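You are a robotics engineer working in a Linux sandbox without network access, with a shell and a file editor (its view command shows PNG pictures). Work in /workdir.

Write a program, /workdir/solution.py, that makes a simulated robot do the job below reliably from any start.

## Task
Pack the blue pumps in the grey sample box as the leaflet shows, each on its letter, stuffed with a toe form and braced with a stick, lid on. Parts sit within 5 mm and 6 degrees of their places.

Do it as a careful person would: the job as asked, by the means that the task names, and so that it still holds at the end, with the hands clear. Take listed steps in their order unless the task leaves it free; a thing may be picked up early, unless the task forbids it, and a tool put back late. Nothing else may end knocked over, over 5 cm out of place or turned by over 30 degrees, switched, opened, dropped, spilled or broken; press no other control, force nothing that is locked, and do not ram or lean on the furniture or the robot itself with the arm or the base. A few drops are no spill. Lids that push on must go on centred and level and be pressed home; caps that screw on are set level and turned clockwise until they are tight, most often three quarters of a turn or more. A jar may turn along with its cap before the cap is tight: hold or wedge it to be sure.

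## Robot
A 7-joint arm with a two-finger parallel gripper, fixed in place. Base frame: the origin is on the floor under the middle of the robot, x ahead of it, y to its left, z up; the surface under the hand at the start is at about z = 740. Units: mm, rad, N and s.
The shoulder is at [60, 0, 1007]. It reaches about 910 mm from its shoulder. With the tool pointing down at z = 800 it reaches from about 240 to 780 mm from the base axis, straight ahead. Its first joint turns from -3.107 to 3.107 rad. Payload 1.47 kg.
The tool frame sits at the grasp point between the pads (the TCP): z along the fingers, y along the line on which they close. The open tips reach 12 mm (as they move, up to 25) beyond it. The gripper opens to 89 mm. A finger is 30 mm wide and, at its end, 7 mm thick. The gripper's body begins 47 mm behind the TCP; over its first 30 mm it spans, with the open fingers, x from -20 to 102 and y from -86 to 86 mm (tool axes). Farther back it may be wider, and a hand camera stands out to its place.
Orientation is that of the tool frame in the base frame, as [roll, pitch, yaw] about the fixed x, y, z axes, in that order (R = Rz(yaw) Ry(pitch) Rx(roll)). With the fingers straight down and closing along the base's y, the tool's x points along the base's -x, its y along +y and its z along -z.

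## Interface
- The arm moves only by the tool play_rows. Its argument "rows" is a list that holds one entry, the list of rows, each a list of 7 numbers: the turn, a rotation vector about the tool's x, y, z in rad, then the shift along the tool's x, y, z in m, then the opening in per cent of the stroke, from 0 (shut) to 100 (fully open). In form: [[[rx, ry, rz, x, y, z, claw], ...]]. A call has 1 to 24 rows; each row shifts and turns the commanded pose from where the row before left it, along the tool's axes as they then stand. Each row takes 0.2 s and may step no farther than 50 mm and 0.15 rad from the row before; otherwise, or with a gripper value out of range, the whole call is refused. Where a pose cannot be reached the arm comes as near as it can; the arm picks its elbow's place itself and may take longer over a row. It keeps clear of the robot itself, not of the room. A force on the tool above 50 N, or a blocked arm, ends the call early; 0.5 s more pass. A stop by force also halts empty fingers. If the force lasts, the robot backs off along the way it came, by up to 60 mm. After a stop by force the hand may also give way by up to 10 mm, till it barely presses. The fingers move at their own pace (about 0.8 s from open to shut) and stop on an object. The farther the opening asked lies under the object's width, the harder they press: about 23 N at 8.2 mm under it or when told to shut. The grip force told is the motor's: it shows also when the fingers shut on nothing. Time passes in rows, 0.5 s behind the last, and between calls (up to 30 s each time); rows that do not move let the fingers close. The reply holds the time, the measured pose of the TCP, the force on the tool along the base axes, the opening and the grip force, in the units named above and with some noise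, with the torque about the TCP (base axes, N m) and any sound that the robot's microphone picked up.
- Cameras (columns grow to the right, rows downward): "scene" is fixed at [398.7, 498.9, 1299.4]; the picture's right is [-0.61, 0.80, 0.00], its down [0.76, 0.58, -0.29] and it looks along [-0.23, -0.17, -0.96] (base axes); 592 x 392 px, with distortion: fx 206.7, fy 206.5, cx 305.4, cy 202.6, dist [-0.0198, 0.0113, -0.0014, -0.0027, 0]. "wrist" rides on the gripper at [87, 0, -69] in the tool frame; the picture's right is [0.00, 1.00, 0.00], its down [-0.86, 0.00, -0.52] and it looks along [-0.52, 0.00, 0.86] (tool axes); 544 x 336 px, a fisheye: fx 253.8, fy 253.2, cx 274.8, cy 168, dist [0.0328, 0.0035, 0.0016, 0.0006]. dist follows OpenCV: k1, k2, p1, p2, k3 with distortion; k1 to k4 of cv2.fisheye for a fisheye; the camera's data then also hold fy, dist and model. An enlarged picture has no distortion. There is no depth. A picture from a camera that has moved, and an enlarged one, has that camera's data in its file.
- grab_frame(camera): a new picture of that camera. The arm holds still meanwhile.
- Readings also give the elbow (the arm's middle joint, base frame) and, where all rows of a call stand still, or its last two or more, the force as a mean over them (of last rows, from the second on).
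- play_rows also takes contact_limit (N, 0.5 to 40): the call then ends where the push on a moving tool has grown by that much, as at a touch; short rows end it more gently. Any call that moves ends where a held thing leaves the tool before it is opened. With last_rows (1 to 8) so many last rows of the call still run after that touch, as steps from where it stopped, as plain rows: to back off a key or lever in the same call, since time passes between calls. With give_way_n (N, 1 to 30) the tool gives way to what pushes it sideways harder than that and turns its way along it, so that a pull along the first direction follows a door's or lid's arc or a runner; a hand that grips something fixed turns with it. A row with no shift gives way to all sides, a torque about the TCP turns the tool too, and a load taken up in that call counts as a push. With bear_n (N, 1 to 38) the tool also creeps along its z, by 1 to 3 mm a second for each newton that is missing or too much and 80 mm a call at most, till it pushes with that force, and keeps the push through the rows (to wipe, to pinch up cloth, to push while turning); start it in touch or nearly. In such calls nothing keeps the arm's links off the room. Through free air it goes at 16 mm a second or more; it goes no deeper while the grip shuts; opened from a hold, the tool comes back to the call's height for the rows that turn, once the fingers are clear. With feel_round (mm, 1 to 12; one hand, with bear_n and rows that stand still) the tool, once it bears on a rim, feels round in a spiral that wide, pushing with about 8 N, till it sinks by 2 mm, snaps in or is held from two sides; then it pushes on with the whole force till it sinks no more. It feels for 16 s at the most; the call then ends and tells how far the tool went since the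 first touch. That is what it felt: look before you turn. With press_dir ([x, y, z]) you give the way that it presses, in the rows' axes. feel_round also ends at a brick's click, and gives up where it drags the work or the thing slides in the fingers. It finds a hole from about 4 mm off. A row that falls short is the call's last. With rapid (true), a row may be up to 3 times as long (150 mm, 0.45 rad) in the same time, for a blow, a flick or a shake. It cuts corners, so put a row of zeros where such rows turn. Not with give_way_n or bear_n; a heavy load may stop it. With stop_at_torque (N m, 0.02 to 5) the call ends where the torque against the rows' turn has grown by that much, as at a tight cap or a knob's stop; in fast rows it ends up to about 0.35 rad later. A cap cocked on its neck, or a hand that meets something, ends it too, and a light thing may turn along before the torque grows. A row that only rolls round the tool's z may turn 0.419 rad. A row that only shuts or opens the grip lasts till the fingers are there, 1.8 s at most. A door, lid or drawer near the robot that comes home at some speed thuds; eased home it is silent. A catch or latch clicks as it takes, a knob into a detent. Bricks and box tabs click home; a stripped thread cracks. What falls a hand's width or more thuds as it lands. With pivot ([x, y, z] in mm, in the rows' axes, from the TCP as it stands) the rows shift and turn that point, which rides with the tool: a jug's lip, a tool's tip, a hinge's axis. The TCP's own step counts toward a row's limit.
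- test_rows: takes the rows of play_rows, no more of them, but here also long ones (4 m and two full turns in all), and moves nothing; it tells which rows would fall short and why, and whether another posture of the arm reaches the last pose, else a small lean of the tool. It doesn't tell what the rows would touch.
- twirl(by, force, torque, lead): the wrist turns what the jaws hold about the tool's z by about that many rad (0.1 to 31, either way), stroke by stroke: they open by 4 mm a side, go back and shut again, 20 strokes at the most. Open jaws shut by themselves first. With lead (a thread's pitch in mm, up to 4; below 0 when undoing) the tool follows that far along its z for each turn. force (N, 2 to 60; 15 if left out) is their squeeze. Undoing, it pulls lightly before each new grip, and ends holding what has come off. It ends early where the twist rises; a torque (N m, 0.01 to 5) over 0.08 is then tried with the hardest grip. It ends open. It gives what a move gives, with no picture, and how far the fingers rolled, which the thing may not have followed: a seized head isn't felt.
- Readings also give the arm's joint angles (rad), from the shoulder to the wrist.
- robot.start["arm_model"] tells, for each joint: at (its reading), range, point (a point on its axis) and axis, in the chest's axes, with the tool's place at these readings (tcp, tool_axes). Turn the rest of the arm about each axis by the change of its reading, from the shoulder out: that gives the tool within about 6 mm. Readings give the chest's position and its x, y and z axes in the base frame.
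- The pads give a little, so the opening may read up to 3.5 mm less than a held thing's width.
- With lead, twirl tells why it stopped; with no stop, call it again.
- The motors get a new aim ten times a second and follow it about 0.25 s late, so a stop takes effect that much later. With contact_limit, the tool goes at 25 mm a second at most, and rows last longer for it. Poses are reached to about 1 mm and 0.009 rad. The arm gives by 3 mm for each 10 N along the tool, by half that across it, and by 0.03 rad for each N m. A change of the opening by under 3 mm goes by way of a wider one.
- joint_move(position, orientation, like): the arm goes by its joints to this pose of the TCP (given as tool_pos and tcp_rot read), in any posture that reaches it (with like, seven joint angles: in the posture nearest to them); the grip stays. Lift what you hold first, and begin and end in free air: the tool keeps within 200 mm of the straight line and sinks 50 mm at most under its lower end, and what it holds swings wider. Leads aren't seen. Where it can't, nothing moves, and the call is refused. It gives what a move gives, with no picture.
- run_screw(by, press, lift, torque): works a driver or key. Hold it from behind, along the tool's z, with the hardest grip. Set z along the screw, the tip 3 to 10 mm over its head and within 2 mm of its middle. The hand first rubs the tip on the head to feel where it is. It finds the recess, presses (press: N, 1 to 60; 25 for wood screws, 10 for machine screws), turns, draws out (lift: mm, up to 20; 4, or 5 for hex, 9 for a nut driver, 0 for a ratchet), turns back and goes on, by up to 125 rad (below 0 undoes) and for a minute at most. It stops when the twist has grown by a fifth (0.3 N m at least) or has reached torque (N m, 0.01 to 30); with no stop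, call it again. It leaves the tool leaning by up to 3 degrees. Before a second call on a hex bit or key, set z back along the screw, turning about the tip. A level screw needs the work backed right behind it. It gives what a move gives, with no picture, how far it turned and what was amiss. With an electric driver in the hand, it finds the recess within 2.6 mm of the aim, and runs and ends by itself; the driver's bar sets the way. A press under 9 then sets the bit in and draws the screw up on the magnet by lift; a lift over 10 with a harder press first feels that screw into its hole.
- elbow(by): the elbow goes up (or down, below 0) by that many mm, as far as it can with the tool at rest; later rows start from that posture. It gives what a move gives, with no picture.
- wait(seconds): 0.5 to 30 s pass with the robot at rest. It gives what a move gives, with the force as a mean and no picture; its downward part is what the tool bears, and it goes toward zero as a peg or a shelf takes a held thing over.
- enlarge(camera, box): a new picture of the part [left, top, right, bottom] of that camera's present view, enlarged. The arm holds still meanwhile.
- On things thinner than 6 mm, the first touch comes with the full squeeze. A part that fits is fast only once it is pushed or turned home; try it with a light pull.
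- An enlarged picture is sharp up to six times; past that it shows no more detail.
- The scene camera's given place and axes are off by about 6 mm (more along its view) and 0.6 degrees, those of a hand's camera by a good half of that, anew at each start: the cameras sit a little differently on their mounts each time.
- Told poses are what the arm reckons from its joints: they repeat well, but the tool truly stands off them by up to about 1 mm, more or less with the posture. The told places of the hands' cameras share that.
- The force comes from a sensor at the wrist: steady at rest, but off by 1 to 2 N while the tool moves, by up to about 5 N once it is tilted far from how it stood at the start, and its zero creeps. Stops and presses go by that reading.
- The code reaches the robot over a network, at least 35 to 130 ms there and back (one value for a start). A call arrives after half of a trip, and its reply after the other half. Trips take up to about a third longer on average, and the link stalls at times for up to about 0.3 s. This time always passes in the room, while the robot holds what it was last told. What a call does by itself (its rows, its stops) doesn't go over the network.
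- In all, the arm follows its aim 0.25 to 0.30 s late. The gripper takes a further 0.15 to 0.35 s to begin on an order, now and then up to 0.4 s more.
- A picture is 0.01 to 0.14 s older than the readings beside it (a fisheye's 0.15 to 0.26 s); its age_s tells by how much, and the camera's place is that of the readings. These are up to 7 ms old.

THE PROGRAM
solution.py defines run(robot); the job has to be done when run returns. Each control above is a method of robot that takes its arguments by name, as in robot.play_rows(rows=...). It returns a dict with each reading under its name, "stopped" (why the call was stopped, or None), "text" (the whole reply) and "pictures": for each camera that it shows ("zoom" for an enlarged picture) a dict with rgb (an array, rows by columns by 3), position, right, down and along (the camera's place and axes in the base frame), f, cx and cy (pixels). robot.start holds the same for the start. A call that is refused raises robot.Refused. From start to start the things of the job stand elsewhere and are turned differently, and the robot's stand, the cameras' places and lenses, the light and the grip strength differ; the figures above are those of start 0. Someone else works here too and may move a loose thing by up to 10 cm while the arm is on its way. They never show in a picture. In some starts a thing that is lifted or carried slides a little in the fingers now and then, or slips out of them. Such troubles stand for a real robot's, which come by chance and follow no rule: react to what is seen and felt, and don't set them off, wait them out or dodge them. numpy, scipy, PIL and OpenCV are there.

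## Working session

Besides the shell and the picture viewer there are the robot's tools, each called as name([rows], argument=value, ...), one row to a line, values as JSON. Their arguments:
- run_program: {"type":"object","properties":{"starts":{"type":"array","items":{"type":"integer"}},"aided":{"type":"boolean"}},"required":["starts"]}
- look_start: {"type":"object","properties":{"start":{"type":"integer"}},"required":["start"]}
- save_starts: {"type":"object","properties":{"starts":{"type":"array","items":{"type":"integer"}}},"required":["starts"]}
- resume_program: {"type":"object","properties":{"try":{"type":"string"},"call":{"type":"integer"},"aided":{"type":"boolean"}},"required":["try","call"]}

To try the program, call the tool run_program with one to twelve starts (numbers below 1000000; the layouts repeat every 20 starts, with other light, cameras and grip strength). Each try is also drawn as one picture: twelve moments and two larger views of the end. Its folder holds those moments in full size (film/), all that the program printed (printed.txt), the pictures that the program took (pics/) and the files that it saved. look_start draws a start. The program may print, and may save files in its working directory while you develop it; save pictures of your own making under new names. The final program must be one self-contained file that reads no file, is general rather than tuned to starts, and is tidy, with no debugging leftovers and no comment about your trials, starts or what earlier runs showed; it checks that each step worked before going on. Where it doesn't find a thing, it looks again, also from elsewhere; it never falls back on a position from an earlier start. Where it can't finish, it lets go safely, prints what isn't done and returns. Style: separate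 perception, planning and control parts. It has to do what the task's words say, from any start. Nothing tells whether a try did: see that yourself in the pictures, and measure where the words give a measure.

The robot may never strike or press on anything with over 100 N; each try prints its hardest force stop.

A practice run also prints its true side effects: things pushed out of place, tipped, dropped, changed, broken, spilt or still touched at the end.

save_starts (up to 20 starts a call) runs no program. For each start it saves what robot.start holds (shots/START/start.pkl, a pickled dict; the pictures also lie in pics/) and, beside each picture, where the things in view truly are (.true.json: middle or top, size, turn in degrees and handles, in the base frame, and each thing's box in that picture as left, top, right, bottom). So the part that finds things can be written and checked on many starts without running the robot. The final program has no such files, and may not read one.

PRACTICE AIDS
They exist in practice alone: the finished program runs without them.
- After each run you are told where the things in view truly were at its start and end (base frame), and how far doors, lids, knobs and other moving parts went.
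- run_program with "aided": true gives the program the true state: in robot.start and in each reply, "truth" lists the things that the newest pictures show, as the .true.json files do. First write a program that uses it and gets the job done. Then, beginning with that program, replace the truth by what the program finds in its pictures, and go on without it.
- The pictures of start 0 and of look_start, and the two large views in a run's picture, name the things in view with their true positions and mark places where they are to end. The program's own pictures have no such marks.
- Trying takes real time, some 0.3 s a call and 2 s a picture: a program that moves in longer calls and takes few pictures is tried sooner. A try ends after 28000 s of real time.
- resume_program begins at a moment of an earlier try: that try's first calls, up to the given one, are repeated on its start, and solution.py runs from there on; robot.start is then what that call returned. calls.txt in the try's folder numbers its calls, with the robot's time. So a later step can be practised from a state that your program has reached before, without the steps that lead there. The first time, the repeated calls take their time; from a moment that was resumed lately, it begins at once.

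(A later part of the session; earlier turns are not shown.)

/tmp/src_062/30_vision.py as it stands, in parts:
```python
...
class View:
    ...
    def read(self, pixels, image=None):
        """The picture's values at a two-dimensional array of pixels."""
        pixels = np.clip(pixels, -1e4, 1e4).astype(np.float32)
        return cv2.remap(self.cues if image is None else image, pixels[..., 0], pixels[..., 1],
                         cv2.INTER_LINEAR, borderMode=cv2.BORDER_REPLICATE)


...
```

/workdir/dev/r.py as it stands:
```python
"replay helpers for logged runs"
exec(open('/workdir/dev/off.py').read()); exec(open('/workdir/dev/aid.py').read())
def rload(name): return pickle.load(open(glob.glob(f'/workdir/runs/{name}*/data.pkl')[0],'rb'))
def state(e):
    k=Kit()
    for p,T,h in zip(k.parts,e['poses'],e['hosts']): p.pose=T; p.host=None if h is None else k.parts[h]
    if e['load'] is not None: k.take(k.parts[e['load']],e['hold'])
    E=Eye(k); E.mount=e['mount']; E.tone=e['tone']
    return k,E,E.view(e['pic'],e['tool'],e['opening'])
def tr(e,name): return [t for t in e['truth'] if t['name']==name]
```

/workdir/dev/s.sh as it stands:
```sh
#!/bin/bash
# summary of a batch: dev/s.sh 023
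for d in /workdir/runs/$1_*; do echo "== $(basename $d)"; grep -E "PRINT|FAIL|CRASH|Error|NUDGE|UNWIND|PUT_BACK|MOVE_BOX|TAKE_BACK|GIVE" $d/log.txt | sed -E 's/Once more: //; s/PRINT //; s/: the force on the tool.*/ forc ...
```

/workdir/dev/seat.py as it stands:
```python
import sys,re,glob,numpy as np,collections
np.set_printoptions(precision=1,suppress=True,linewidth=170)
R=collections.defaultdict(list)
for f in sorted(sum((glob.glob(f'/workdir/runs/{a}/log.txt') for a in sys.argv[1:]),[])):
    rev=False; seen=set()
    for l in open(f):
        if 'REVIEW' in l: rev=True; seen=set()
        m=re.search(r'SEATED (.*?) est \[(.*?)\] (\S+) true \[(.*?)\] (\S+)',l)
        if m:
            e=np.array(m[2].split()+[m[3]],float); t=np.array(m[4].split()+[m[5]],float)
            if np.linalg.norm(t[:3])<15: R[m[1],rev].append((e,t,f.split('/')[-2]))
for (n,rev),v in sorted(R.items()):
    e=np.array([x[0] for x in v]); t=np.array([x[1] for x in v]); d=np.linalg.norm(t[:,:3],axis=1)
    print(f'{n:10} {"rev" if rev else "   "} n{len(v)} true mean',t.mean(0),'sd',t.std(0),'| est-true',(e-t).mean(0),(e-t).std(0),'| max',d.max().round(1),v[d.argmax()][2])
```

run_program(starts=[202,203,204,205,206,207,208,209,210,211,212,213], aided=true)

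```text
start 202: the program ran to its end; ended at 764 s after 356 calls; force stops 0; side effects: none; picture: runs/066_start202/film.png
truly, at the start (base frame, mm): sample box middle [520.0, 17.0, 787.0], turned -84.0 degrees; sample box lid middle [496.0, 322.0, 756.0], turned -7.0 degrees; box divider middle [355.0, 35.0, 775.0], turned -93.0 degrees; left blue pump middle [470.0, -320.0, 781.0], turned 178.0 degrees; pulp toe form middle [584.0, -228.0, 755.0], turned 168.0 degrees; shoe stick middle [674.0, -299.0, 759.0], turned 165.0 degrees; right blue pump middle [362.0, -311.0, 781.0], turned 179.0 degrees; pulp toe form middle [577.0, -315.0, 755.0], turned 167.0 degrees; shoe stick middle [714.0, -310.0, 759.0], turned 165.0 degrees; drying sachet middle [564.0, -409.0, 748.0], turned -76.0 degrees; leaflet middle [722.0, 0.0, 963.0], turned -90.0 degrees; stick rest middle [693.0, -305.0, 750.0], turned -105.0 degrees
truly, at the end (base frame, mm): sample box middle [520.0, 19.0, 787.0], turned -85.0 degrees; sample box lid middle [521.0, 18.0, 820.0], turned -85.0 degrees; leaflet middle [722.0, 0.0, 963.0], turned -90.0 degrees; stick rest middle [696.0, -305.0, 750.0], turned -105.0 degrees
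truly, parts that move: pink shoebox right inner wall turns from 90 (shut) to 0 (open) degrees: 0 at the start, 0 to 0 on the way, 0 at the end; pink shoebox right wall top turns from 90 (shut) to 0 (open) degrees: 0 at the start, 0 to 0 on the way, 0 at the end; pink shoebox right outer wall turns from 90 (shut) to 0 (open) degrees: -0 at the start, -0 to -0 on the way, -0 at the end

start 203: the program ran to its end; ended at 605 s after 316 calls; force stops 0; side effects: none; picture: runs/066_start203/film.png
truly, at the start (base frame, mm): sample box middle [524.0, 9.0, 787.0], turned -86.0 degrees; sample box lid middle [510.0, 289.0, 756.0], turned 1.0 degrees; box divider middle [355.0, 30.0, 775.0], turned -88.0 degrees; left blue pump middle [470.0, -307.0, 781.0], turned 179.0 degrees; pulp toe form middle [571.0, -218.0, 755.0], turned 167.0 degrees; shoe stick middle [662.0, -293.0, 759.0], turned 169.0 degrees; right blue pump middle [368.0, -325.0, 781.0], turned -179.0 degrees; pulp toe form middle [558.0, -347.0, 755.0], turned 169.0 degrees; shoe stick middle [703.0, -300.0, 759.0], turned 169.0 degrees; drying sachet middle [557.0, -421.0, 748.0], turned -83.0 degrees; flannel middle [456.0, -593.0, 757.0], its own corners [[350.0, -578.0, 742.0], [440.0, -631.0, 742.0], [558.0, -621.0, 741.0], [480.0, -529.0, 741.0]], 23% lying open
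truly, at the end (base frame, mm): sample box middle [517.0, 9.0, 787.0], turned -84.0 degrees; sample box lid middle [510.0, 289.0, 756.0], turned 1.0 degrees; box divider middle [516.0, 33.0, 777.0], turned 96.0 degrees; left blue pump middle [556.0, 37.0, 783.0], turned -174.0 degrees; pulp toe form middle [459.0, 78.0, 763.0], turned 7.0 degrees; shoe stick middle [662.0, -293.0, 759.0], turned 169.0 degrees; right blue pump middle [464.0, 28.0, 783.0], turned 6.0 degrees; pulp toe form middle [564.0, -17.0, 763.0], turned -174.0 degrees; shoe stick middle [703.0, -300.0, 759.0], turned 169.0 degrees; drying sachet middle [557.0, -421.0, 748.0], turned -83.0 degrees; leaflet middle [722.0, 0.0, 963.0], turned -90.0 degrees; stick rest middle [682.0, -296.0, 750.0], turned -101.0 degrees

start 204: the program ran to its end; ended at 756 s after 343 calls; force stops 0; side effects: none; picture: runs/066_start204/film.png
truly, at the start (base frame, mm): sample box middle [336.0, 393.0, 787.0], turned -52.0 degrees; sample box lid middle [112.0, 579.0, 756.0], turned 45.0 degrees; box divider middle [239.0, 251.0, 775.0], turned -45.0 degrees; left blue pump middle [558.0, 108.0, 781.0], turned -135.0 degrees; pulp toe form middle [569.0, 226.0, 755.0], turned -140.0 degrees; shoe stick middle [661.0, 238.0, 759.0], turned -129.0 degrees; right blue pump middle [474.0, 46.0, 781.0], turned -142.0 degrees; pulp toe form middle [655.0, 142.0, 755.0], turned -139.0 degrees; shoe stick middle [687.0, 271.0, 759.0], turned -129.0 degrees; drying sachet middle [715.0, 108.0, 748.0], turned -54.0 degrees; heel tip carton middle [291.0, 752.0, 752.0], turned -145.0 degrees; leaflet middle [510.0, 511.0, 963.0], turned -45.0 degrees
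truly, at the end (base frame, mm): sample box middle [334.0, 394.0, 787.0], turned -37.0 degrees; sample box lid middle [332.0, 394.0, 820.0], turned -37.0 degrees; leaflet middle [510.0, 511.0, 963.0], turned -45.0 degrees; stick rest middle [674.0, 254.0, 750.0], turned -39.0 degrees
truly, parts that move: pink shoebox right inner wall turns from 90 (shut) to 0 (open) degrees: 0 at the start, 0 to 0 on the way, 0 at the end; pink shoebox right wall top turns from 90 (shut) to 0 (open) degrees: 0 at the start, 0 to 0 on the way, 0 at the end

start 205: the program ran to its end; ended at 767 s after 349 calls; force stops 0; side effects: none; picture: runs/066_start205/film.png
truly, at the start (base frame, mm): sample box middle [336.0, 394.0, 787.0], turned -50.0 degrees; sample box lid middle [124.0, 598.0, 756.0], turned 42.0 degrees; box divider middle [262.0, 244.0, 775.0], turned -46.0 degrees; left blue pump middle [553.0, 109.0, 781.0], turned -135.0 degrees; pulp toe form middle [540.0, 254.0, 755.0], turned -145.0 degrees; shoe stick middle [669.0, 262.0, 759.0], turned -147.0 degrees; right blue pump middle [490.0, 46.0, 781.0], turned -135.0 degrees; pulp toe form middle [611.0, 194.0, 755.0], turned -114.0 degrees; shoe stick middle [705.0, 285.0, 759.0], turned -147.0 degrees; drying sachet middle [720.0, 126.0, 748.0], turned -39.0 degrees; heel tip carton middle [291.0, 744.0, 752.0], turned -118.0 degrees; flannel middle [742.0, -97.0, 757.0], its own corners [[656.0, -161.0, 742.0], [757.0, -135.0, 742.0], [834.0, -45.0, 741.0], [714.0, -35.0, 741.0]], 23% lying open; stick rest middle [687.0, 273.0, 750.0], turned -57.0 degrees
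truly, at the end (base frame, mm): sample box lid middle [325.0, 384.0, 820.0], turned -41.0 degrees; leaflet middle [510.0, 510.0, 963.0], turned -45.0 degrees; stick rest middle [687.0, 273.0, 750.0], turned -57.0 degrees
truly, parts that move: pink shoebox right inner wall turns from 90 (shut) to 0 (open) degrees: 0 at the start, 0 to 0 on the way, 0 at the end; pink shoebox right wall top turns from 90 (shut) to 0 (open) degrees: 0 at the start, 0 to 0 on the way, 0 at the end; pink shoebox right outer wall turns from 90 (shut) to 0 (open) degrees: -0 at the start, -0 to -0 on the way, -0 at the end

start 206: the program ran to its end; ended at 730 s after 322 calls; force stops 0; side effects: none; picture: runs/066_start206/film.png
truly, at the start (base frame, mm): sample box middle [520.0, 37.0, 787.0], turned -82.0 degrees; sample box lid middle [501.0, 325.0, 756.0], turned -2.0 degrees; box divider middle [360.0, 0.0, 775.0], turned -90.0 degrees; left blue pump middle [473.0, -296.0, 781.0], turned 179.0 degrees; pulp toe form middle [576.0, -248.0, 755.0], turned 173.0 degrees; shoe stick middle [676.0, -305.0, 759.0], turned 163.0 degrees; right blue pump middle [367.0, -306.0, 781.0], turned -176.0 degrees; pulp toe form middle [576.0, -365.0, 755.0], turned 175.0 degrees; shoe stick middle [717.0, -317.0, 759.0], turned 163.0 degrees; drying sachet middle [566.0, -434.0, 748.0], turned -94.0 degrees; heel tip carton middle [716.0, 249.0, 752.0], turned -165.0 degrees; stick rest middle [696.0, -311.0, 750.0], turned -107.0 degrees; flannel middle [456.0, -593.0, 757.0], its own corners [[350.0, -578.0, 742.0], [440.0, -631.0, 742.0], [558.0, -621.0, 741.0], [480.0, -529.0, 741.0]], 23% lying open; leaflet middle [722.0, 0.0, 963.0], turned -90.0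 degrees
truly, at the end (base frame, mm): sample box middle [520.0, 38.0, 787.0], turned -82.0 degrees; sample box lid middle [520.0, 36.0, 820.0], turned -82.0 degrees; leaflet middle [722.0, 0.0, 963.0], turned -90.0 degrees; stick rest middle [696.0, -311.0, 750.0], turned -107.0 degrees
truly, parts that move: pink shoebox right inner wall turns from 90 (shut) to 0 (open) degrees: 0 at the start, 0 to 0 on the way, 0 at the end; pink shoebox right wall top turns from 90 (shut) to 0 (open) degrees: 0 at the start, 0 to 0 on the way, 0 at the end; pink shoebox right outer wall turns from 90 (shut) to 0 (open) degrees: -0 at the start, -0 to -0 on the way, -0 at the end

start 207: the program ran to its end; ended at 751 s after 350 calls; force stops 0; side effects: none; picture: runs/066_start207/film.png
truly, at the start (base frame, mm): sample box middle [360.0, 387.0, 787.0], turned -43.0 degrees; sample box lid middle [144.0, 576.0, 756.0], turned 43.0 degrees; box divider middle [247.0, 271.0, 775.0], turned -35.0 degrees; left blue pump middle [553.0, 109.0, 781.0], turned -135.0 degrees; pulp toe form middle [562.0, 276.0, 755.0], turned -138.0 degrees; shoe stick middle [716.0, 206.0, 759.0], turned -109.0 degrees; right blue pump middle [488.0, 25.0, 781.0], turned -134.0 degrees; pulp toe form middle [603.0, 172.0, 755.0], turned -129.0 degrees; shoe stick middle [730.0, 246.0, 759.0], turned -109.0 degrees; drying sachet middle [694.0, 93.0, 748.0], turned -41.0 degrees; heel tip carton middle [327.0, 733.0, 752.0], turned -112.0 degrees; leaflet middle [510.0, 510.0, 963.0], turned -45.0 degrees
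truly, at the end (base frame, mm): sample box middle [360.0, 388.0, 787.0], turned -43.0 degrees; sample box lid middle [360.0, 389.0, 820.0], turned -43.0 degrees; leaflet middle [510.0, 510.0, 963.0], turned -45.0 degrees
truly, parts that move: pink shoebox right inner wall turns from 90 (shut) to 0 (open) degrees: 0 at the start, 0 to 0 on the way, 0 at the end; pink shoebox right wall top turns from 90 (shut) to 0 (open) degrees: 0 at the start, 0 to 0 on the way, 0 at the end; pink shoebox right outer wall turns from 90 (shut) to 0 (open) degrees: -0 at the start, -0 to -0 on the way, -0 at the end

start 208: the program ran to its end; ended at 843 s after 386 calls; force stops 0; side effects: none; picture: runs/066_start208/film.png
truly, at the start (base frame, mm): sample box middle [343.0, 404.0, 787.0], turned -40.0 degrees; sample box lid middle [108.0, 581.0, 756.0], turned 44.0 degrees; box divider middle [254.0, 263.0, 775.0], turned -43.0 degrees; left blue pump middle [558.0, 107.0, 781.0], turned -134.0 degrees; pulp toe form middle [545.0, 266.0, 755.0], turned -146.0 degrees; shoe stick middle [675.0, 263.0, 759.0], turned -149.0 degrees; right blue pump middle [490.0, 46.0, 781.0], turned -135.0 degrees; pulp toe form middle [639.0, 159.0, 755.0], turned -136.0 degrees; shoe stick middle [711.0, 285.0, 759.0], turned -149.0 degrees; drying sachet middle [697.0, 124.0, 748.0], turned -39.0 degrees; heel tip carton middle [331.0, 729.0, 752.0], turned -160.0 degrees; leaflet middle [510.0, 510.0, 963.0], turned -45.0 degrees
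truly, at the end (base frame, mm): sample box middle [342.0, 405.0, 787.0], turned -40.0 degrees; sample box lid middle [340.0, 407.0, 820.0], turned -40.0 degrees; leaflet middle [510.0, 510.0, 963.0], turned -45.0 degrees; stick rest middle [693.0, 274.0, 750.0], turned -58.0 degrees
truly, parts that move: pink shoebox right inner wall turns from 90 (shut) to 0 (open) degrees: 0 at the start, 0 to 0 on the way, 0 at the end; pink shoebox right wall top turns from 90 (shut) to 0 (open) degrees: 0 at the start, 0 to 0 on the way, 0 at the end; pink shoebox right outer wall turns from 90 (shut) to 0 (open) degrees: -0 at the start, -0 to -0 on the way, -0 at the end

start 209: the program ran to its end; ended at 431 s after 244 calls; force stops 0; side effects: none; picture: runs/066_start209/film.png
truly, at the start (base frame, mm): sample box middle [531.0, 119.0, 787.0], turned -89.0 degrees; sample box lid middle [496.0, 435.0, 756.0], turned 3.0 degrees; box divider middle [372.0, 77.0, 775.0], turned -91.0 degrees; left blue pump middle [475.0, -209.0, 781.0], turned -179.0 degrees; pulp toe form middle [566.0, -125.0, 755.0], turned 169.0 degrees; shoe stick middle [685.0, -194.0, 759.0], turned -169.0 degrees; right blue pump middle [369.0, -205.0, 781.0], turned -177.0 degrees; pulp toe form middle [560.0, -234.0, 755.0], turned 179.0 degrees; shoe stick middle [726.0, -186.0, 759.0], turned -169.0 degrees; drying sachet middle [579.0, -306.0, 748.0], turned -91.0 degrees; heel tip carton middle [735.0, 399.0, 752.0], turned 150.0 degrees; leaflet middle [722.0, 100.0, 963.0], turned -90.0 degrees
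truly, at the end (base frame, mm): sample box middle [531.0, 119.0, 787.0], turned -89.0 degrees; sample box lid middle [496.0, 435.0, 756.0], turned 3.0 degrees; box divider middle [528.0, 160.0, 802.0], turned 112.0 degrees; left blue pump middle [475.0, -209.0, 781.0], turned -179.0 degrees; pulp toe form middle [566.0, -125.0, 755.0], turned 169.0 degrees; shoe stick middle [685.0, -194.0, 759.0], turned -169.0 degrees; right blue pump middle [369.0, -205.0, 781.0], turned -177.0 degrees; pulp toe form middle [560.0, -234.0, 755.0], turned 179.0 degrees; shoe stick middle [726.0, -186.0, 759.0], turned -169.0 degrees; drying sachet middle [579.0, -306.0, 748.0], turned -91.0 degrees; heel tip carton middle [735.0, 399.0, 752.0], turned 150.0 degrees; size label middle [352.0, 750.0, 815.0], turned -90.0 degrees; label feeder middle [389.0, 750.0, 777.0], turned -90.0 degrees

start 210: the program ran to its end; ended at 744 s after 350 calls; force stops 0; side effects: none; picture: runs/066_start210/film.png
truly, at the start (base frame, mm): sample box middle [361.0, 354.0, 787.0], turned -46.0 degrees; sample box lid middle [152.0, 554.0, 756.0], turned 49.0 degrees; box divider middle [268.0, 236.0, 775.0], turned -44.0 degrees; left blue pump middle [553.0, 109.0, 781.0], turned -135.0 degrees; pulp toe form middle [561.0, 221.0, 755.0], turned -127.0 degrees; shoe stick middle [640.0, 240.0, 759.0], turned -140.0 degrees; right blue pump middle [481.0, 52.0, 781.0], turned -134.0 degrees; pulp toe form middle [632.0, 145.0, 755.0], turned -135.0 degrees; shoe stick middle [673.0, 267.0, 759.0], turned -140.0 degrees; drying sachet middle [747.0, 150.0, 748.0], turned -30.0 degrees; heel tip carton middle [299.0, 707.0, 752.0], turned -166.0 degrees; leaflet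 middle [510.0, 510.0, 963.0], turned -45.0 degrees
truly, at the end (base frame, mm): sample box middle [359.0, 356.0, 787.0], turned -46.0 degrees; sample box lid middle [361.0, 355.0, 820.0], turned -46.0 degrees; leaflet middle [510.0, 510.0, 963.0], turned -45.0 degrees; stick rest middle [656.0, 253.0, 750.0], turned -50.0 degrees
truly, parts that move: pink shoebox right inner wall turns from 90 (shut) to 0 (open) degrees: 0 at the start, 0 to 0 on the way, 0 at the end; pink shoebox right wall top turns from 90 (shut) to 0 (open) degrees: 0 at the start, 0 to 0 on the way, 0 at the end

start 211: the program ran to its end; ended at 781 s after 340 calls; force stops 0; side effects: none; picture: runs/066_start211/film.png
truly, at the start (base frame, mm): sample box middle [414.0, 93.0, 787.0], turned -97.0 degrees; sample box lid middle [402.0, 425.0, 756.0], turned -8.0 degrees; box divider middle [250.0, 100.0, 775.0], turned -88.0 degrees; left blue pump middle [368.0, -214.0, 781.0], turned -180.0 degrees; pulp toe form middle [530.0, -140.0, 755.0], turned 175.0 degrees; shoe stick middle [612.0, -207.0, 759.0], turned -174.0 degrees; right blue pump middle [263.0, -227.0, 781.0], turned 179.0 degrees; pulp toe form middle [452.0, -176.0, 755.0], turned -165.0 degrees; shoe stick middle [654.0, -202.0, 759.0], turned -174.0 degrees; drying sachet middle [531.0, -266.0, 748.0], turned -125.0 degrees; stick rest middle [632.0, -205.0, 750.0], turned -84.0 degrees; flannel middle [356.0, -493.0, 757.0], its own corners [[250.0, -478.0, 742.0], [340.0, -531.0, 742.0], [458.0, -521.0, 741.0], [380.0, -429.0, 741.0]], 23% lying open; leaflet middle [622.0, 100.0, 963.0], turned -90.0 degrees
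truly, at the end (base frame, mm): sample box middle [414.0, 94.0, 787.0], turned -97.0 degrees; sample box lid middle [414.0, 96.0, 820.0], turned -97.0 degrees; leaflet middle [624.0, 96.0, 963.0], turned -91.0 degrees; stick rest middle [632.0, -205.0, 750.0], turned -84.0 degrees
truly, parts that move: pink shoebox right inner wall turns from 90 (shut) to 0 (open) degrees: 0 at the start, 0 to 0 on the way, 0 at the end

start 212: the program ran to its end; ended at 716 s after 326 calls; force stops 0; side effects: none; picture: runs/066_start212/film.png
truly, at the start (base frame, mm): sample box middle [370.0, 357.0, 787.0], turned -41.0 degrees; sample box lid middle [126.0, 592.0, 756.0], turned 48.0 degrees; box divider middle [247.0, 264.0, 775.0], turned -46.0 degrees; left blue pump middle [553.0, 109.0, 781.0], turned -135.0 degrees; pulp toe form middle [572.0, 232.0, 755.0], turned -134.0 degrees; shoe stick middle [716.0, 201.0, 759.0], turned -128.0 degrees; right blue pump middle [478.0, 37.0, 781.0], turned -134.0 degrees; pulp toe form middle [632.0, 156.0, 755.0], turned -143.0 degrees; shoe stick middle [742.0, 235.0, 759.0], turned -128.0 degrees; drying sachet middle [694.0, 99.0, 748.0], turned -46.0 degrees; heel tip carton middle [332.0, 695.0, 752.0], turned -147.0 degrees; stick rest middle [729.0, 218.0, 750.0], turned -38.0 degrees; flannel middle [742.0, -97.0, 757.0], its own corners [[656.0, -161.0, 742.0], [757.0, -135.0, 742.0], [834.0, -45.0, 741.0], [714.0, -35.0, 741.0]], 23% lying open; leaflet middle [510.0, 510.0, 963.0], turned -45.0 degrees
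truly, at the end (base frame, mm): sample box middle [370.0, 357.0, 787.0], turned -41.0 degrees; sample box lid middle [368.0, 358.0, 820.0], turned -41.0 degrees; leaflet middle [510.0, 510.0, 963.0], turned -45.0 degrees; stick rest middle [729.0, 217.0, 750.0], turned -38.0 degrees
truly, parts that move: pink shoebox right inner wall turns from 90 (shut) to 0 (open) degrees: 0 at the start, 0 to 0 on the way, 0 at the end; pink shoebox right wall top turns from 90 (shut) to 0 (open) degrees: 0 at the start, 0 to 0 on the way, 0 at the end

start 213: the program ran to its end; ended at 700 s after 322 calls; force stops 0; side effects: none; picture: runs/066_start213/film.png
truly, at the start (base frame, mm): sample box middle [364.0, 359.0, 787.0], turned -49.0 degrees; sample box lid middle [120.0, 587.0, 756.0], turned 37.0 degrees; box divider middle [208.0, 290.0, 775.0], turned -43.0 degrees; left blue pump middle [553.0, 109.0, 781.0], turned -135.0 degrees; pulp toe form middle [559.0, 227.0, 755.0], turned -135.0 degrees; shoe stick middle [641.0, 233.0, 759.0], turned -137.0 degrees; right blue pump middle [469.0, 29.0, 781.0], turned -134.0 degrees; pulp toe form middle [635.0, 147.0, 755.0], turned -136.0 degrees; shoe stick middle [672.0, 262.0, 759.0], turned -137.0 degrees; drying sachet middle [695.0, 94.0, 748.0], turned -52.0 degrees; heel tip carton middle [321.0, 718.0, 752.0], turned -126.0 degrees; leaflet middle [510.0, 510.0, 963.0], turned -45.0 degrees; stick rest middle [656.0, 247.0, 750.0], turned -47.0 degrees
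truly, at the end (base frame, mm): sample box middle [364.0, 359.0, 787.0], turned -49.0 degrees; sample box lid middle [364.0, 362.0, 820.0], turned -49.0 degrees; leaflet middle [510.0, 510.0, 963.0], turned -45.0 degrees; stick rest middle [656.0, 247.0, 750.0], turned -47.0 degrees
truly, parts that move: pink shoebox right inner wall turns from 90 (shut) to 0 (open) degrees: 0 at the start, 0 to 0 on the way, 0 at the end; pink shoebox right wall top turns from 90 (shut) to 0 (open) degrees: 0 at the start, 0 to 0 on the way, 0 at the end
```

```bash
cd /workdir; dev/s.sh 066 130 14; python3 dev/seat.py '066*' | grep rev | sed -E 's/\| est.*\|/|/'
```

```text
== 066_start202
[506|230] UNWIND [-116 -74 127 50 -10 75 92] -> [ 20 4 7 110 -1 66 76]
[551|251] the lid is not where it was.
[722|337] NUDGE_LID 
== 066_start203
[19|11] #3 locat box FAIL m0.10 n792 c0.34 - 
[19|11] #3 locat lid FAIL m0.25 n552 c0.34 - 
[19|11] #3 locat toe form FAIL m0.17 n173 c0.53 - 
[19|11] #3 locat toe form FAIL m0.17 n173 c0.53 - 
[375|184] TAKE_BACK toe form
[385|189] stopped in row 15 force
[411|205] TAKE_BACK toe form
[420|210] stopped in row 15 force
[447|226] TAKE_BACK toe form
[456|231] stopped in row 15 force
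[483|247] TAKE_BACK toe form
[492|252] stopped in row 15 force
[519|268] TAKE_BACK toe form
[529|273] stopped in row 15 force
== 066_start204
[217|100] UNWIND [-67 -12 115 126 13 53 -93] -> [ 21 4 5 110 0 66 -104]
[431|194] MOVE_BOX 
[446|200] #49 still box FAIL m0.27 n222 c0.24 (-1.4,0.1,0.0,0.3|t0/0) fit(-1.5,0.3,0.0,0.1|t0/0)
[716|327] NUDGE_LID 
== 066_start205
[215|99] UNWIND [-85 -7 133 127 11 51 -95] -> [ 17 4 5 110 0 66 -133]
[433|196] MOVE_BOX 
[449|203] #49 still box FAIL m0.30 n244 c0.26 (0.2,-0.5,0.0,-0.1|t0/0) fit(-0.1,0.2,0.0,0.2|t0/0)
[727|332] NUDGE_LID 
== 066_start206
[688|305] NUDGE_LID 
== 066_start207
[285|138] #35 still toe form FAIL m0.01 n141 c0.24 (87.0,-5.5,0.5,4.9|t0/0) fit(86.8,-6.3,0.5,6.1|t0/0)
[285|138] the toe form is not under the hand.
[289|141] the toe form is not where it was.
[715|334] NUDGE_LID 
== 066_start208
[188|87] the right pump does not go in.
[209|97] the right pump does not go in.
[231|107] the right pump does not go in.
[236|108] PUT_BACK 
[323|145] #36 still toe form FAIL m0.00 n156 c0.15 (62.9,72.8,0.5,10.5|t0/0) fit(62.9,73.0,0.5,10.2|t0/0)
[323|145] the toe form is not under the hand.
[329|149] the toe form is not where it was.
[613|278] UNWIND [ -2 14 86 119 -28 31 20] -> [ 80 4 1 110 0 66 0]
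[804|369] NUDGE_LID 
== 066_start209
[76|34] stopped in row 24: the held thing left the tool
[77|36] #9 track divider FAIL m0.22 n266 c0.39 (25.3,-7.1,110.1,-21.2|t0/90) 
[97|47] #12 find_ divider FAIL m0.09 n440 c0.38 (25.7,-7.2,110.1,-21.2|t0/90) 
[102|50] #13 locat divider FAIL m0.12 n57 c0.49 (25.7,-7.2,-27.0,-21.2|t0/90) 
[115|59] #16 locat divider FAIL m0.07 n314 c0.38 (25.7,-7.2,-27.0,-21.2|t0/90) 
[132|71] #20 locat divider FAIL m0.11 n391 c0.31 (25.7,-7.2,-27.0,-21.2|t0/90) 
[132|71] the divider is not to be seen.
[132|72] #21 track divider FAIL m0.06 n60 c0.17 (25.7,-7.2,110.1,-21.2|t0/90) 
[156|81] #24 find_ divider FAIL m0.30 n597 c0.26 (25.8,-7.1,110.1,-21.2|t0/90) 
[161|84] #25 locat divider FAIL m0.12 n141 c0.28 (25.8,-7.1,-27.0,-21.2|t0/90) 
[174|93] #28 locat divider FAIL m0.06 n329 c0.28 (25.8,-7.1,-27.0,-21.2|t0/90) 
[190|105] #32 locat divider FAIL m0.11 n391 c0.35 (25.8,-7.1,-27.0,-21.2|t0/90) 
[190|105] the divider is not to be seen.
[190|106] #33 track divider FAIL m0.08 n57 c0.17 (25.8,-7.1,110.1,-21.2|t0/90) 
== 066_start210
[212|101] the toe form does not sit well in the fingers.
[212|101] PUT_BACK 
[524|243] stopped in row 14: the held thing left the tool
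== 066_start211
[741|323] NUDGE_LID 
== 066_start212
[677|309] NUDGE_LID 
== 066_start213
[218|102] #26 refit toe form FAIL m0.39 n82 c0.59 (-1.1,-0.1,0.6,-0.1|t0/0) dh [0. 0. 0.] [0. 0. 0.]
[662|306] NUDGE_LID 
carton     rev n10 true mean [-0.1  0.6  1.  -0.1] sd [0.7 0.8 0.  0.5] | max 2.2 066_start206
divider    rev n10 true mean [ 0.   0.9  0.  -0.1] sd [0.5 0.7 0.  0.3] | max 2.2 066_start213
left pump  rev n10 true mean [0.3 1.1 0.5 0.2] sd [0.6 0.7 0.  0.6] | max 2.4 066_start202
right pump rev n10 true mean [-0.3  0.3  0.5  0.3] sd [1.2 0.8 0.  0.5] | max 4.3 066_start208
sachet     rev n10 true mean [ 0.3 -0.5  1.   0. ] sd [0.8 1.  0.  0.4] | max 3.2 066_start212
stick      rev n20 true mean [-0.1 -0.3 -0.   0.1] sd [1.1 0.8 0.3 2.3] | max 2.7 066_start210
toe form   rev n20 true mean [ 0.8  0.4 -0.5  1. ] sd [0.9 0.5 0.  0.8] | max 2.4 066_start208
```

```bash
cd /workdir; awk -F'[][|]' '$2>225 && $2<425' runs/066_start203/log.txt | cut -c1-170; echo; awk -F'[][|]' '$2>160 && $2<290' runs/066_start208/log.txt | cut -c1-170
```

```text
[227|111] DELIVER right pump
[227|112]   #32 refit right pump OK m0.73 n161 c0.12 (-0.5,-2.5,0.8,0.2|t3/3) dh [-0.   3.1  0.7] [-2.8  0.1 -1.1]
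[240|116]   #33 locat box OK m0.62 n154 c0.35 (-0.1,-0.1,0.0,-0.1|t0/0) 
[240|116]   #33 refit right pump OK m0.65 n164 c0.21 (-0.9,0.1,-0.1,-0.1|t0/0) dh [-0.7  0.2  0.8] [-0.1 -0.2 -0. ]
[240|116]   #33 track box OK m0.56 n136 c0.32 (-0.4,0.5,0.0,-0.3|t0/0) 
[246|118]   #34 refit right pump OK m0.52 n165 c0.21 (-1.0,0.2,-0.3,-0.2|t1/0) dh [-0.5 -0.5  0.1] [ 0.5 -0.5  0. ]
[246|118]   #34 track box OK m0.61 n50 c0.24 (0.1,0.1,0.0,-0.2|t0/0) 
[249|119]   STOP row 10: the force on the tool changed by as muc F [ 1.   0.  -1.9] w 6.0
[255|123]   #35 track right pump OK m0.53 n220 c0.24 (0.1,0.2,-0.3,-0.1|t0/0) 
[255|123] SEATED right pump est [0.6 0.3 0.2] 0.1 true [ 0.6 -0.   0.5] 0.0
[255|123] FETCH toe form
[261|127]   #36 locat toe form OK m0.67 n136 c0.35 (-1.2,-0.5,0.5,-0.2|t0/0) 
[265|129]   #37 still toe form OK m0.55 n146 c0.29 (-1.2,-0.5,0.5,-0.2|t0/0) fit(-1.0,-0.4,0.5,-0.1|t0/0)
[269|131]   shut 18.0
[275|133] DELIVER toe form
[275|134]   #38 refit toe form OK m0.48 n100 c0.21 (-1.3,0.4,-0.3,-1.3|t1/0) dh [-0.1  0.4  1.1] [-0.8 -0.2  1.3]
[284|138]   #39 locat box OK m0.56 n226 c0.25 (-0.0,-0.1,0.0,-0.1|t0/0) 
[284|138]   #39 refit toe form OK m0.45 n92 c0.33 (-2.8,1.5,0.3,-0.1|t8/7) dh [ 0.2 -0.2 -0.5] [ 0.8  0.4 -1. ]
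[284|138]   #39 track left pump OK m0.44 n227 c0.19 (-0.5,-0.5,-0.4,0.2|t0/0) 
[290|140]   #40 refit toe form OK m0.45 n91 c0.20 (-3.1,1.1,0.9,0.4|t8/8) dh [ 0.   0.  -0.9] [ 0.1  0.1 -0. ]
[290|140]   #40 track left pump OK m0.38 n139 c0.19 (-0.1,-0.4,-0.4,0.2|t0/0) 
[298|143]   SLIDE toe form [ 2.  -0.2  3. ] at [271. -19.  23.] tilt 0
[304|146]   #41 track toe form OK m0.69 n100 c0.40 (-0.9,-1.9,-0.3,0.5|t1/0) 
[304|146] SEATED toe form est [ 0.5 -0.2 -0.2] 0.4 true [ 1.3  1.5 -0.5] 0.0
[304|147]   #42 track left pump OK m0.65 n175 c0.23 (0.2,-0.7,-0.2,0.3|t0/0) 
[304|147] SEATED left pump est [-0.   0.5  0.3] 0.4 true [-0.1  1.2  0.5] 0.0
[304|147] FETCH toe form
[309|151]   #43 locat toe form OK m0.78 n130 c0.44 (-1.1,0.3,0.5,-0.1|t0/0) 
[312|153]   #44 still toe form OK m0.70 n140 c0.25 (-1.1,0.3,0.5,-0.1|t0/0) fit(-0.8,0.5,0.5,-0.2|t0/0)
[316|155]   shut 18.0
[323|157] DELIVER toe form
[323|158]   #45 refit toe form OK m0.41 n92 c0.16 (0.6,0.2,1.7,1.0|t3/0) dh [-1.6  0.9 -1.4] [ 0.2 -3.  -1.1]
[336|163]   q [-103  -10  118  122  -19   68  113] r 418
[336|164]   #46 locat box OK m0.66 n216 c0.34 (-0.0,0.1,0.0,-0.1|t0/0) 
[336|164]   #46 refit toe form OK m0.57 n100 c0.39 (-3.4,1.9,1.6,1.3|t11/12) dh [ 1.4 -1.2  1.5] [0.3 2.7 0.9]
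[336|164]   #46 track right pump OK m0.55 n174 c0.30 (-0.3,-0.4,-0.3,-0.2|t0/0) 
[341|166]   #47 refit toe form OK m0.66 n101 c0.26 (-3.1,1.5,1.2,1.6|t10/11) dh [ 0.   0.1 -0.2] [ 0.   0.1 -0. ]
[341|166]   #47 track right pump OK m0.47 n150 c0.22 (0.0,-0.5,-0.3,-0.5|t0/0) 
[347|167]   STOP row 23: the force on the tool changed by as muc F [0.6 0.7 0.5] w 18.0
[348|168]   SLIDE toe form [-0.4  1.2  4.8] at [169.  79.  23.] tilt 1
[353|171]   #48 track toe form OK m0.66 n84 c0.34 (-1.1,0.3,-0.2,0.2|t1/1) 
[353|171] SEATED toe form est [-4.   2.4 -0. ] 1.7 true [-2.8  1.2 -0.5] 1.0
[357|174]   q [-111    1  113  119   -1   61   88] r 464
[365|178]   q [-96   4  98 120  -4  61 -90] r 464
[365|179]   #50 locat box OK m0.59 n233 c0.27 (-1.0,0.1,0.0,0.1|t0/0) 
[365|179]   #50 track box OK m0.46 n355 c0.20 (-0.5,0.1,0.0,0.1|t0/0) 
[375|183]   q [-125   -9  142  123  -14   64  112] r 420
[375|184]   #51 find_ toe form OK m0.71 n202 c0.30 (-0.7,0.7,-1.5,0.9|t2/1) 
[375|184] TAKE_BACK toe form
[381|188]   q [-121   -1  141  132  -25   56  119] r 415
[385|189]   STOP row 15: the force on the tool changed by as muc F [ 1.2 -0.1 -0.2] w 25.9
[385|189] PRINT Once more: stopped in row 15: the force on the tool changed by as much as was asked; the c
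[388|191]   #52 track toe form OK m0.71 n83 c0.27 (-1.6,0.1,-1.1,0.6|t2/1) 
[388|191] SEATED toe form est [-4.7  4.  -1. ] 2.0 true [-2.8  2.2 -0.5] 1.0
[394|195]   q [-125    0  126  119    0   61   87] r 464
[401|199]   q [-106    1  108  119   -1   61  -92] r 464
[401|200]   #54 locat box OK m0.57 n250 c0.25 (-0.4,0.4,0.0,0.2|t0/0) 
[401|200]   #54 track box OK m0.46 n350 c0.19 (-0.4,-0.2,0.0,0.3|t0/0) 
[411|204]   q [-127   -8  144  123  -14   64  112] r 418
[411|205]   #55 find_ toe form OK m0.71 n214 c0.32 (-1.8,0.1,-0.1,0.7|t3/1) 
[411|205] TAKE_BACK toe form
[416|209]   q [-124   -1  144  132  -26   56  120] r 414
[420|210]   STOP row 15: the force on the tool changed by as muc F [1.4 0.2 0. ] w 25.9
[420|210] PRINT Once more: stopped in row 15: the force on the tool changed by as much as was asked; the c
[424|212]   #56 track toe form OK m0.70 n90 c0.26 (-1.9,0.9,0.1,-0.3|t2/1) 
[424|212] SEATED toe form est [-4.8  4.2  0.3] 1.9 true [-2.8  0.3 -0.5] 1.0

[165|78] DELIVER right pump
[165|79]   #20 refit right pump OK m0.72 n151 c0.62 (0.4,-0.8,2.2,-0.3|t2/2) dh [ 0.9  2.5 -0.3] [-2.3  0.8 -0.9]
[176|81]   SLIDE right pump [-1.6 -0.4  7.7] at [180.  62. 168.] tilt 6
[178|83]   #21 locat box OK m0.60 n146 c0.76 (-0.3,0.5,0.0,0.1|t0/0) 
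[178|83]   #21 refit right pump OK m0.65 n173 c0.60 (-3.9,-2.2,2.2,-0.6|t5/6) dh [-5.3  1.4  7.2] [-1.1 -4.6 -0.3]
[178|83]   #21 track box OK m0.51 n135 c0.81 (0.0,1.2,0.0,-0.1|t0/0) 
[184|85]   #22 refit right pump OK m0.53 n168 c0.54 (-0.0,-1.2,3.9,-0.2|t1/2) dh [ 1.4  0.1 -2.8] [0.3 1.2 0.3]
[184|85]   #22 track box OK m0.48 n46 c0.71 (0.6,1.2,0.0,0.0|t0/0) 
[187|86]   STOP row 9: the force on the tool changed by as much F [-0.1  0.1 -1.5] w 5.6
[188|87] PRINT Once more: the right pump does not go in.
[193|88] DELIVER right pump
[193|89]   #23 refit right pump OK m0.64 n167 c0.55 (-0.1,-1.7,3.7,-0.0|t0/2) dh [0.5 0.1 0. ] [-0.3  0.5 -0.2]
[199|93]   #24 locat box OK m0.57 n148 c0.71 (0.2,0.6,0.0,0.1|t0/0) 
[199|93]   #24 refit right pump OK m0.65 n165 c0.59 (-0.7,-0.7,2.2,0.1|t1/3) dh [-0.6 -0.6  1.4] [ 0.1 -0.9 -0.1]
[199|93]   #24 track box OK m0.52 n136 c0.75 (-0.1,0.9,0.0,0.0|t0/0) 
[205|95]   #25 refit right pump OK m0.51 n171 c0.56 (-0.3,-0.5,4.1,-0.9|t1/2) dh [ 0.2  0.3 -1.9] [0.  0.6 0. ]
[205|95]   #25 track box OK m0.50 n44 c0.67 (1.3,0.7,0.0,0.1|t0/0) 
[208|96]   STOP row 8: the force on the tool changed by as much F [-0.2  0.1 -1.5] w 5.6
[209|97] PRINT Once more: the right pump does not go in.
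[214|98] DELIVER right pump
[214|99]   #26 refit right pump OK m0.66 n168 c0.54 (-0.9,-1.0,2.8,-1.0|t1/2) dh [0.1 0.1 1.3] [ 0.1 -0.2  0.2]
[221|103]   #27 locat box OK m0.59 n150 c0.75 (0.7,0.5,0.0,0.2|t0/0) 
[221|103]   #27 refit right pump OK m0.64 n167 c0.56 (-1.0,-1.4,1.9,-0.8|t1/2) dh [-0.2  0.   0.6] [-0.3 -0.2 -0.2]
[221|103]   #27 track box OK m0.52 n136 c0.80 (0.2,1.0,0.0,0.0|t0/0) 
[227|105]   #28 refit right pump OK m0.52 n169 c0.56 (0.4,-0.8,4.1,-0.9|t1/2) dh [ 0.5 -0.4 -2.5] [0.3 0.7 0. ]
[227|105]   #28 track box OK m0.48 n45 c0.68 (0.9,0.6,0.0,0.1|t0/0) 
[230|106]   STOP row 8: the force on the tool changed by as much F [-0.2  0.2 -1.6] w 5.6
[231|107] PRINT Once more: the right pump does not go in.
[236|108] PUT_BACK 
[259|113]   SLIDE right pump [ 0.7  0.4 -6.4] at [  77. -314.   42.] tilt 2
[259|113]   STOP row 22: the force on the tool changed by as muc F [-0.5  0.1 -0.5] w 6.0
[265|116] FETCH right pump
[269|120]   #29 locat right pump OK m0.69 n191 c0.62 (-0.1,0.4,-0.5,-0.1|t0/0) 
[272|122]   #30 still right pump OK m0.74 n186 c0.63 (-0.1,0.4,-0.5,-0.1|t0/0) fit(-0.2,0.8,-0.5,-0.0|t0/0)
[276|124]   shut 6.0
[285|127] DELIVER right pump
[285|128]   #31 refit right pump OK m0.71 n150 c0.62 (-0.4,-1.2,0.6,-0.2|t3/3) dh [-0.1  3.  -0.2] [-2.8  0.4 -1. ]
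```

```bash
cd /workdir; awk -F'[][|]' '$2>285 && $2<480' runs/066_start208/log.txt | grep -i "pump\|STOP" | cut -c1-150; grep -h "SEATED" runs/066_start208/log.txt | tail -9;  echo; grep -A4 TAKE_BACK runs/0[3-6]*/log.txt | grep -v 066_start203 | cut -c6-150 | head -40; awk -F'[][|]' '$2>55 && $2<80' runs/066_start209/log.txt | cut -c1-170
```

```text
[298|132]   #32 refit right pump OK m0.64 n151 c0.56 (-0.3,-1.4,0.8,-0.4|t1/0) dh [-0.5  1.1  0.2] [-0.8 -0.  -0.3]
[304|134]   #33 refit right pump OK m0.47 n155 c0.61 (0.3,-0.5,0.5,-0.1|t1/1) dh [-0.1 -0.2  0.2] [ 0.4 -0.2  0.2]
[308|135]   STOP row 10: the force on the tool changed by as muc F [-0.1  0.2 -1.9] w 5.6
[313|139]   #34 track right pump OK m0.53 n206 c0.58 (0.1,-1.1,-0.3,0.3|t0/0) 
[313|139] SEATED right pump est [-2.7  2.2  0.2] 0.3 true [-3.5  2.4  0.5] -0.0
[355|163]   #41 track left pump OK m0.53 n218 c0.66 (-0.5,1.2,-0.2,0.2|t0/0) 
[360|165]   #42 track left pump OK m0.50 n144 c0.63 (-0.7,1.0,-0.2,0.1|t0/0) 
[374|172]   #44 track left pump OK m0.66 n169 c0.70 (-0.3,1.1,-0.3,0.3|t0/0) 
[374|172] SEATED left pump est [-0.3  1.   0.2] 0.1 true [0.3 0.5 0.5] -0.0
[404|188]   #48 track right pump OK m0.55 n221 c0.69 (0.9,-1.2,-0.3,0.4|t0/0) 
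[410|190]   #49 track right pump OK m0.51 n144 c0.59 (0.7,-1.1,-0.3,0.2|t0/0) 
[423|197]   #51 track right pump OK m0.61 n184 c0.72 (1.2,-1.1,-0.3,0.5|t0/0) 
[423|197] SEATED right pump est [-2.7  1.9  0.2] 0.3 true [-3.5  2.4  0.5] -0.0
[462|212]   #54 track left pump OK m0.54 n188 c0.64 (-1.2,1.4,-0.3,0.1|t0/0) 
[470|215]   #55 track left pump OK m0.59 n109 c0.60 (-1.2,1.1,-0.3,0.1|t0/0) 
[728|333] SEATED divider est [-1.   1.3  0.9] -0.1 true [-0.3  1.3  0. ] -0.0
[728|333] SEATED left pump est [-0.1  0.9  1.2] 0.1 true [0.3 0.5 0.5] -0.0
[728|333] SEATED right pump est [-3.3  1.8  1. ] 0.2 true [-3.5  2.4  0.5] -0.0
[728|333] SEATED toe form est [-0.2 -0.2  0.3] 0.1 true [ 0.4  1.  -0.5] 1.0
[728|333] SEATED toe form est [ 1.3  0.6 -0.1] 2.8 true [ 2.3  0.1 -0.5] 3.0
[728|333] SEATED stick est [-0.9  0.5 -0.7] -0.7 true [ 1.3  0.1 -0. ] -1.0
[728|333] SEATED stick est [ 0.3 -0.4 -0.1] 0.2 true [ 1.1 -1.3 -0.1] 2.0
[728|333] SEATED carton est [-0.8  1.3  2.6] 1.9 true [0.3 0.1 1. ] 1.0
[728|333] SEATED sachet est [-0.8 -3.9 -1.6] -0.0 true [ 0.5 -1.1  1. ] -0.0

039_start98/log.txt:[592|283] TAKE_BACK right pump
039_start98/log.txt-[600|287]   STOP row 11: the force on the tool changed by as muc F [0.  0.6 0.8] w 12.0
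039_start98/log.txt-[600|287] PRINT Once more: stopped in row 11: the force on the tool changed by as much as was asked; the c
039_start98/log.txt-[603|289]   #75 track right pump OK m0.57 n218 c0.46 (0.4,-0.6,0.3,-0.2|t0/0) 
039_start98/log.txt-[603|289] SEATED right pump est [-5.   0.   0.8] 0.9 true [-4.2 -0.2  0.5] 1.0

039_start98/log.txt:[623|300] TAKE_BACK right pump
039_start98/log.txt-[630|304]   STOP row 11: the force on the tool changed by as muc F [0.  0.6 0.5] w 12.0
039_start98/log.txt-[630|304] PRINT Once more: stopped in row 11: the force on the tool changed by as much as was asked; the c
039_start98/log.txt-[633|306]   #79 track right pump OK m0.58 n208 c0.47 (-0.2,-0.9,0.5,0.0|t0/0) 
039_start98/log.txt-[633|306] SEATED right pump est [-5.4 -0.1  1. ] 1.2 true [-4.2 -0.2  0.5] 1.0

039_start98/log.txt:[654|317] TAKE_BACK right pump
039_start98/log.txt-[662|321]   STOP row 11: the force on the tool changed by as muc F [0.6 1.2 1.1] w 12.5
039_start98/log.txt-[662|321] PRINT Once more: stopped in row 11: the force on the tool changed by as much as was asked; the c
039_start98/log.txt-[664|323]   #83 track right pump OK m0.63 n199 c0.46 (0.0,-1.7,0.7,-0.1|t1/0) 
039_start98/log.txt-[664|323] SEATED right pump est [-5.2 -1.7  1.2] 1.8 true [-4.1 -0.2  0.5] 2.0

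039_start98/log.txt:[684|334] TAKE_BACK right pump
039_start98/log.txt-[692|338]   STOP row 11: the force on the tool changed by as muc F [0.7 0.1 0.6] w 12.5
039_start98/log.txt-[692|338] PRINT Once more: stopped in row 11: the force on the tool changed by as much as was asked; the c
039_start98/log.txt-[695|340]   #87 track right pump OK m0.60 n216 c0.46 (-0.4,-0.1,0.2,-0.1|t0/0) 
039_start98/log.txt-[695|340] SEATED right pump est [-5.6 -0.8  0.7] 2.0 true [-4.1 -1.6  0.5] 2.0

039_start98/log.txt:[715|351] TAKE_BACK right pump
039_start98/log.txt-[723|355]   STOP row 11: the force on the tool changed by as muc F [0.2 0.4 0.7] w 12.5
039_start98/log.txt-[723|355] PRINT Once more: stopped in row 11: the force on the tool changed by as much as was asked; the c
039_start98/log.txt-[726|357]   #91 track right pump OK m0.62 n213 c0.44 (-0.3,-0.6,0.5,0.4|t1/0) 
039_start98/log.txt-[726|357] SEATED right pump est [-5.6 -1.4  1. ] 2.6 true [-4.1 -1.6  0.5] 2.0

039_start98/log.txt:[746|368] TAKE_BACK right pump
039_start98/log.txt-[754|372]   STOP row 10: the force on the tool changed by as muc F [0.1 0.3 1.9] w 12.5
039_start98/log.txt-[754|372] PRINT Once more: stopped in row 10: the force on the tool changed by as much as was asked; the c
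039_start98/log.txt-[757|374]   #95 track right pump OK m0.59 n214 c0.47 (-0.5,-0.7,0.4,0.7|t1/0) 
039_start98/log.txt-[757|374] SEATED right pump est [-5.9 -1.4  0.9] 2.8 true [-4.1 -1.6  0.5] 2.0

039_start98/log.txt:[777|385] TAKE_BACK right pump
039_start98/log.txt-[785|389]   STOP row 9: the force on the tool changed by as much F [0.5 0.6 0.2] w 12.5
039_start98/log.txt-[785|389] PRINT Once more: stopped in row 9: the force on the tool changed by as much as was asked; the co
039_start98/log.txt-[785|389] PRINT Not done: the right pump is not packed. Still out of the box: lid.
[57|27]   #7 still divider OK m0.58 n278 c0.63 (0.4,0.9,0.0,0.0|t0/0) fit(0.4,0.4,0.0,0.1|t0/0)
[61|29]   shut 2.5
[68|31] DELIVER divider
[68|32]   #8 refit divider OK m0.78 n171 c0.68 (0.4,-0.1,0.6,-0.2|t0/0) dh [-0.7 -0.3 -0.5] [ 0.  -0.2  0.1]
[76|34]   SLIDE divider [-26.3   1.5 109.5] at [230.  60.  62.] tilt 90
[76|34]   STOP row 24: the held thing left the tool; the comma F [ 0.1 -0.2  0. ] w 0.0
[76|34] PRINT Once more: stopped in row 24: the held thing left the tool; the commanded pose is now the 
[77|36]   #9 track divider FAIL m0.22 n266 c0.39 (25.3,-7.1,110.1,-21.2|t0/90) 
[77|36] SEATED divider est [  9.    0.3 135.1] -0.0 true [-18.   -2.3  25. ] 21.0
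```

```bash
cd /workdir; export OMP_NUM_THREADS=1; cat > /tmp/a.py <<'E'
exec(open('dev/r.py').read())
import cv2
D=rload('066_start209')
ims=[D[i]['pic']['rgb'] for i in (8,9,10,11)]
print(tr(D[10],'box divider'))
cv2.imwrite('dev/v/a.png',np.vstack([np.hstack(ims[:2]),np.hstack(ims[2:])])[...,::-1])
E
python3 /tmp/a.py
```

```text
[{'name': 'box divider', 'centre': [528.0, 160.0, 802.0], 'size': [259.0, 56.0, 70.0], 'yaw': 112.0, 'tilt': 90, 'foot_top_z': [718.0, 885.0]}]
```

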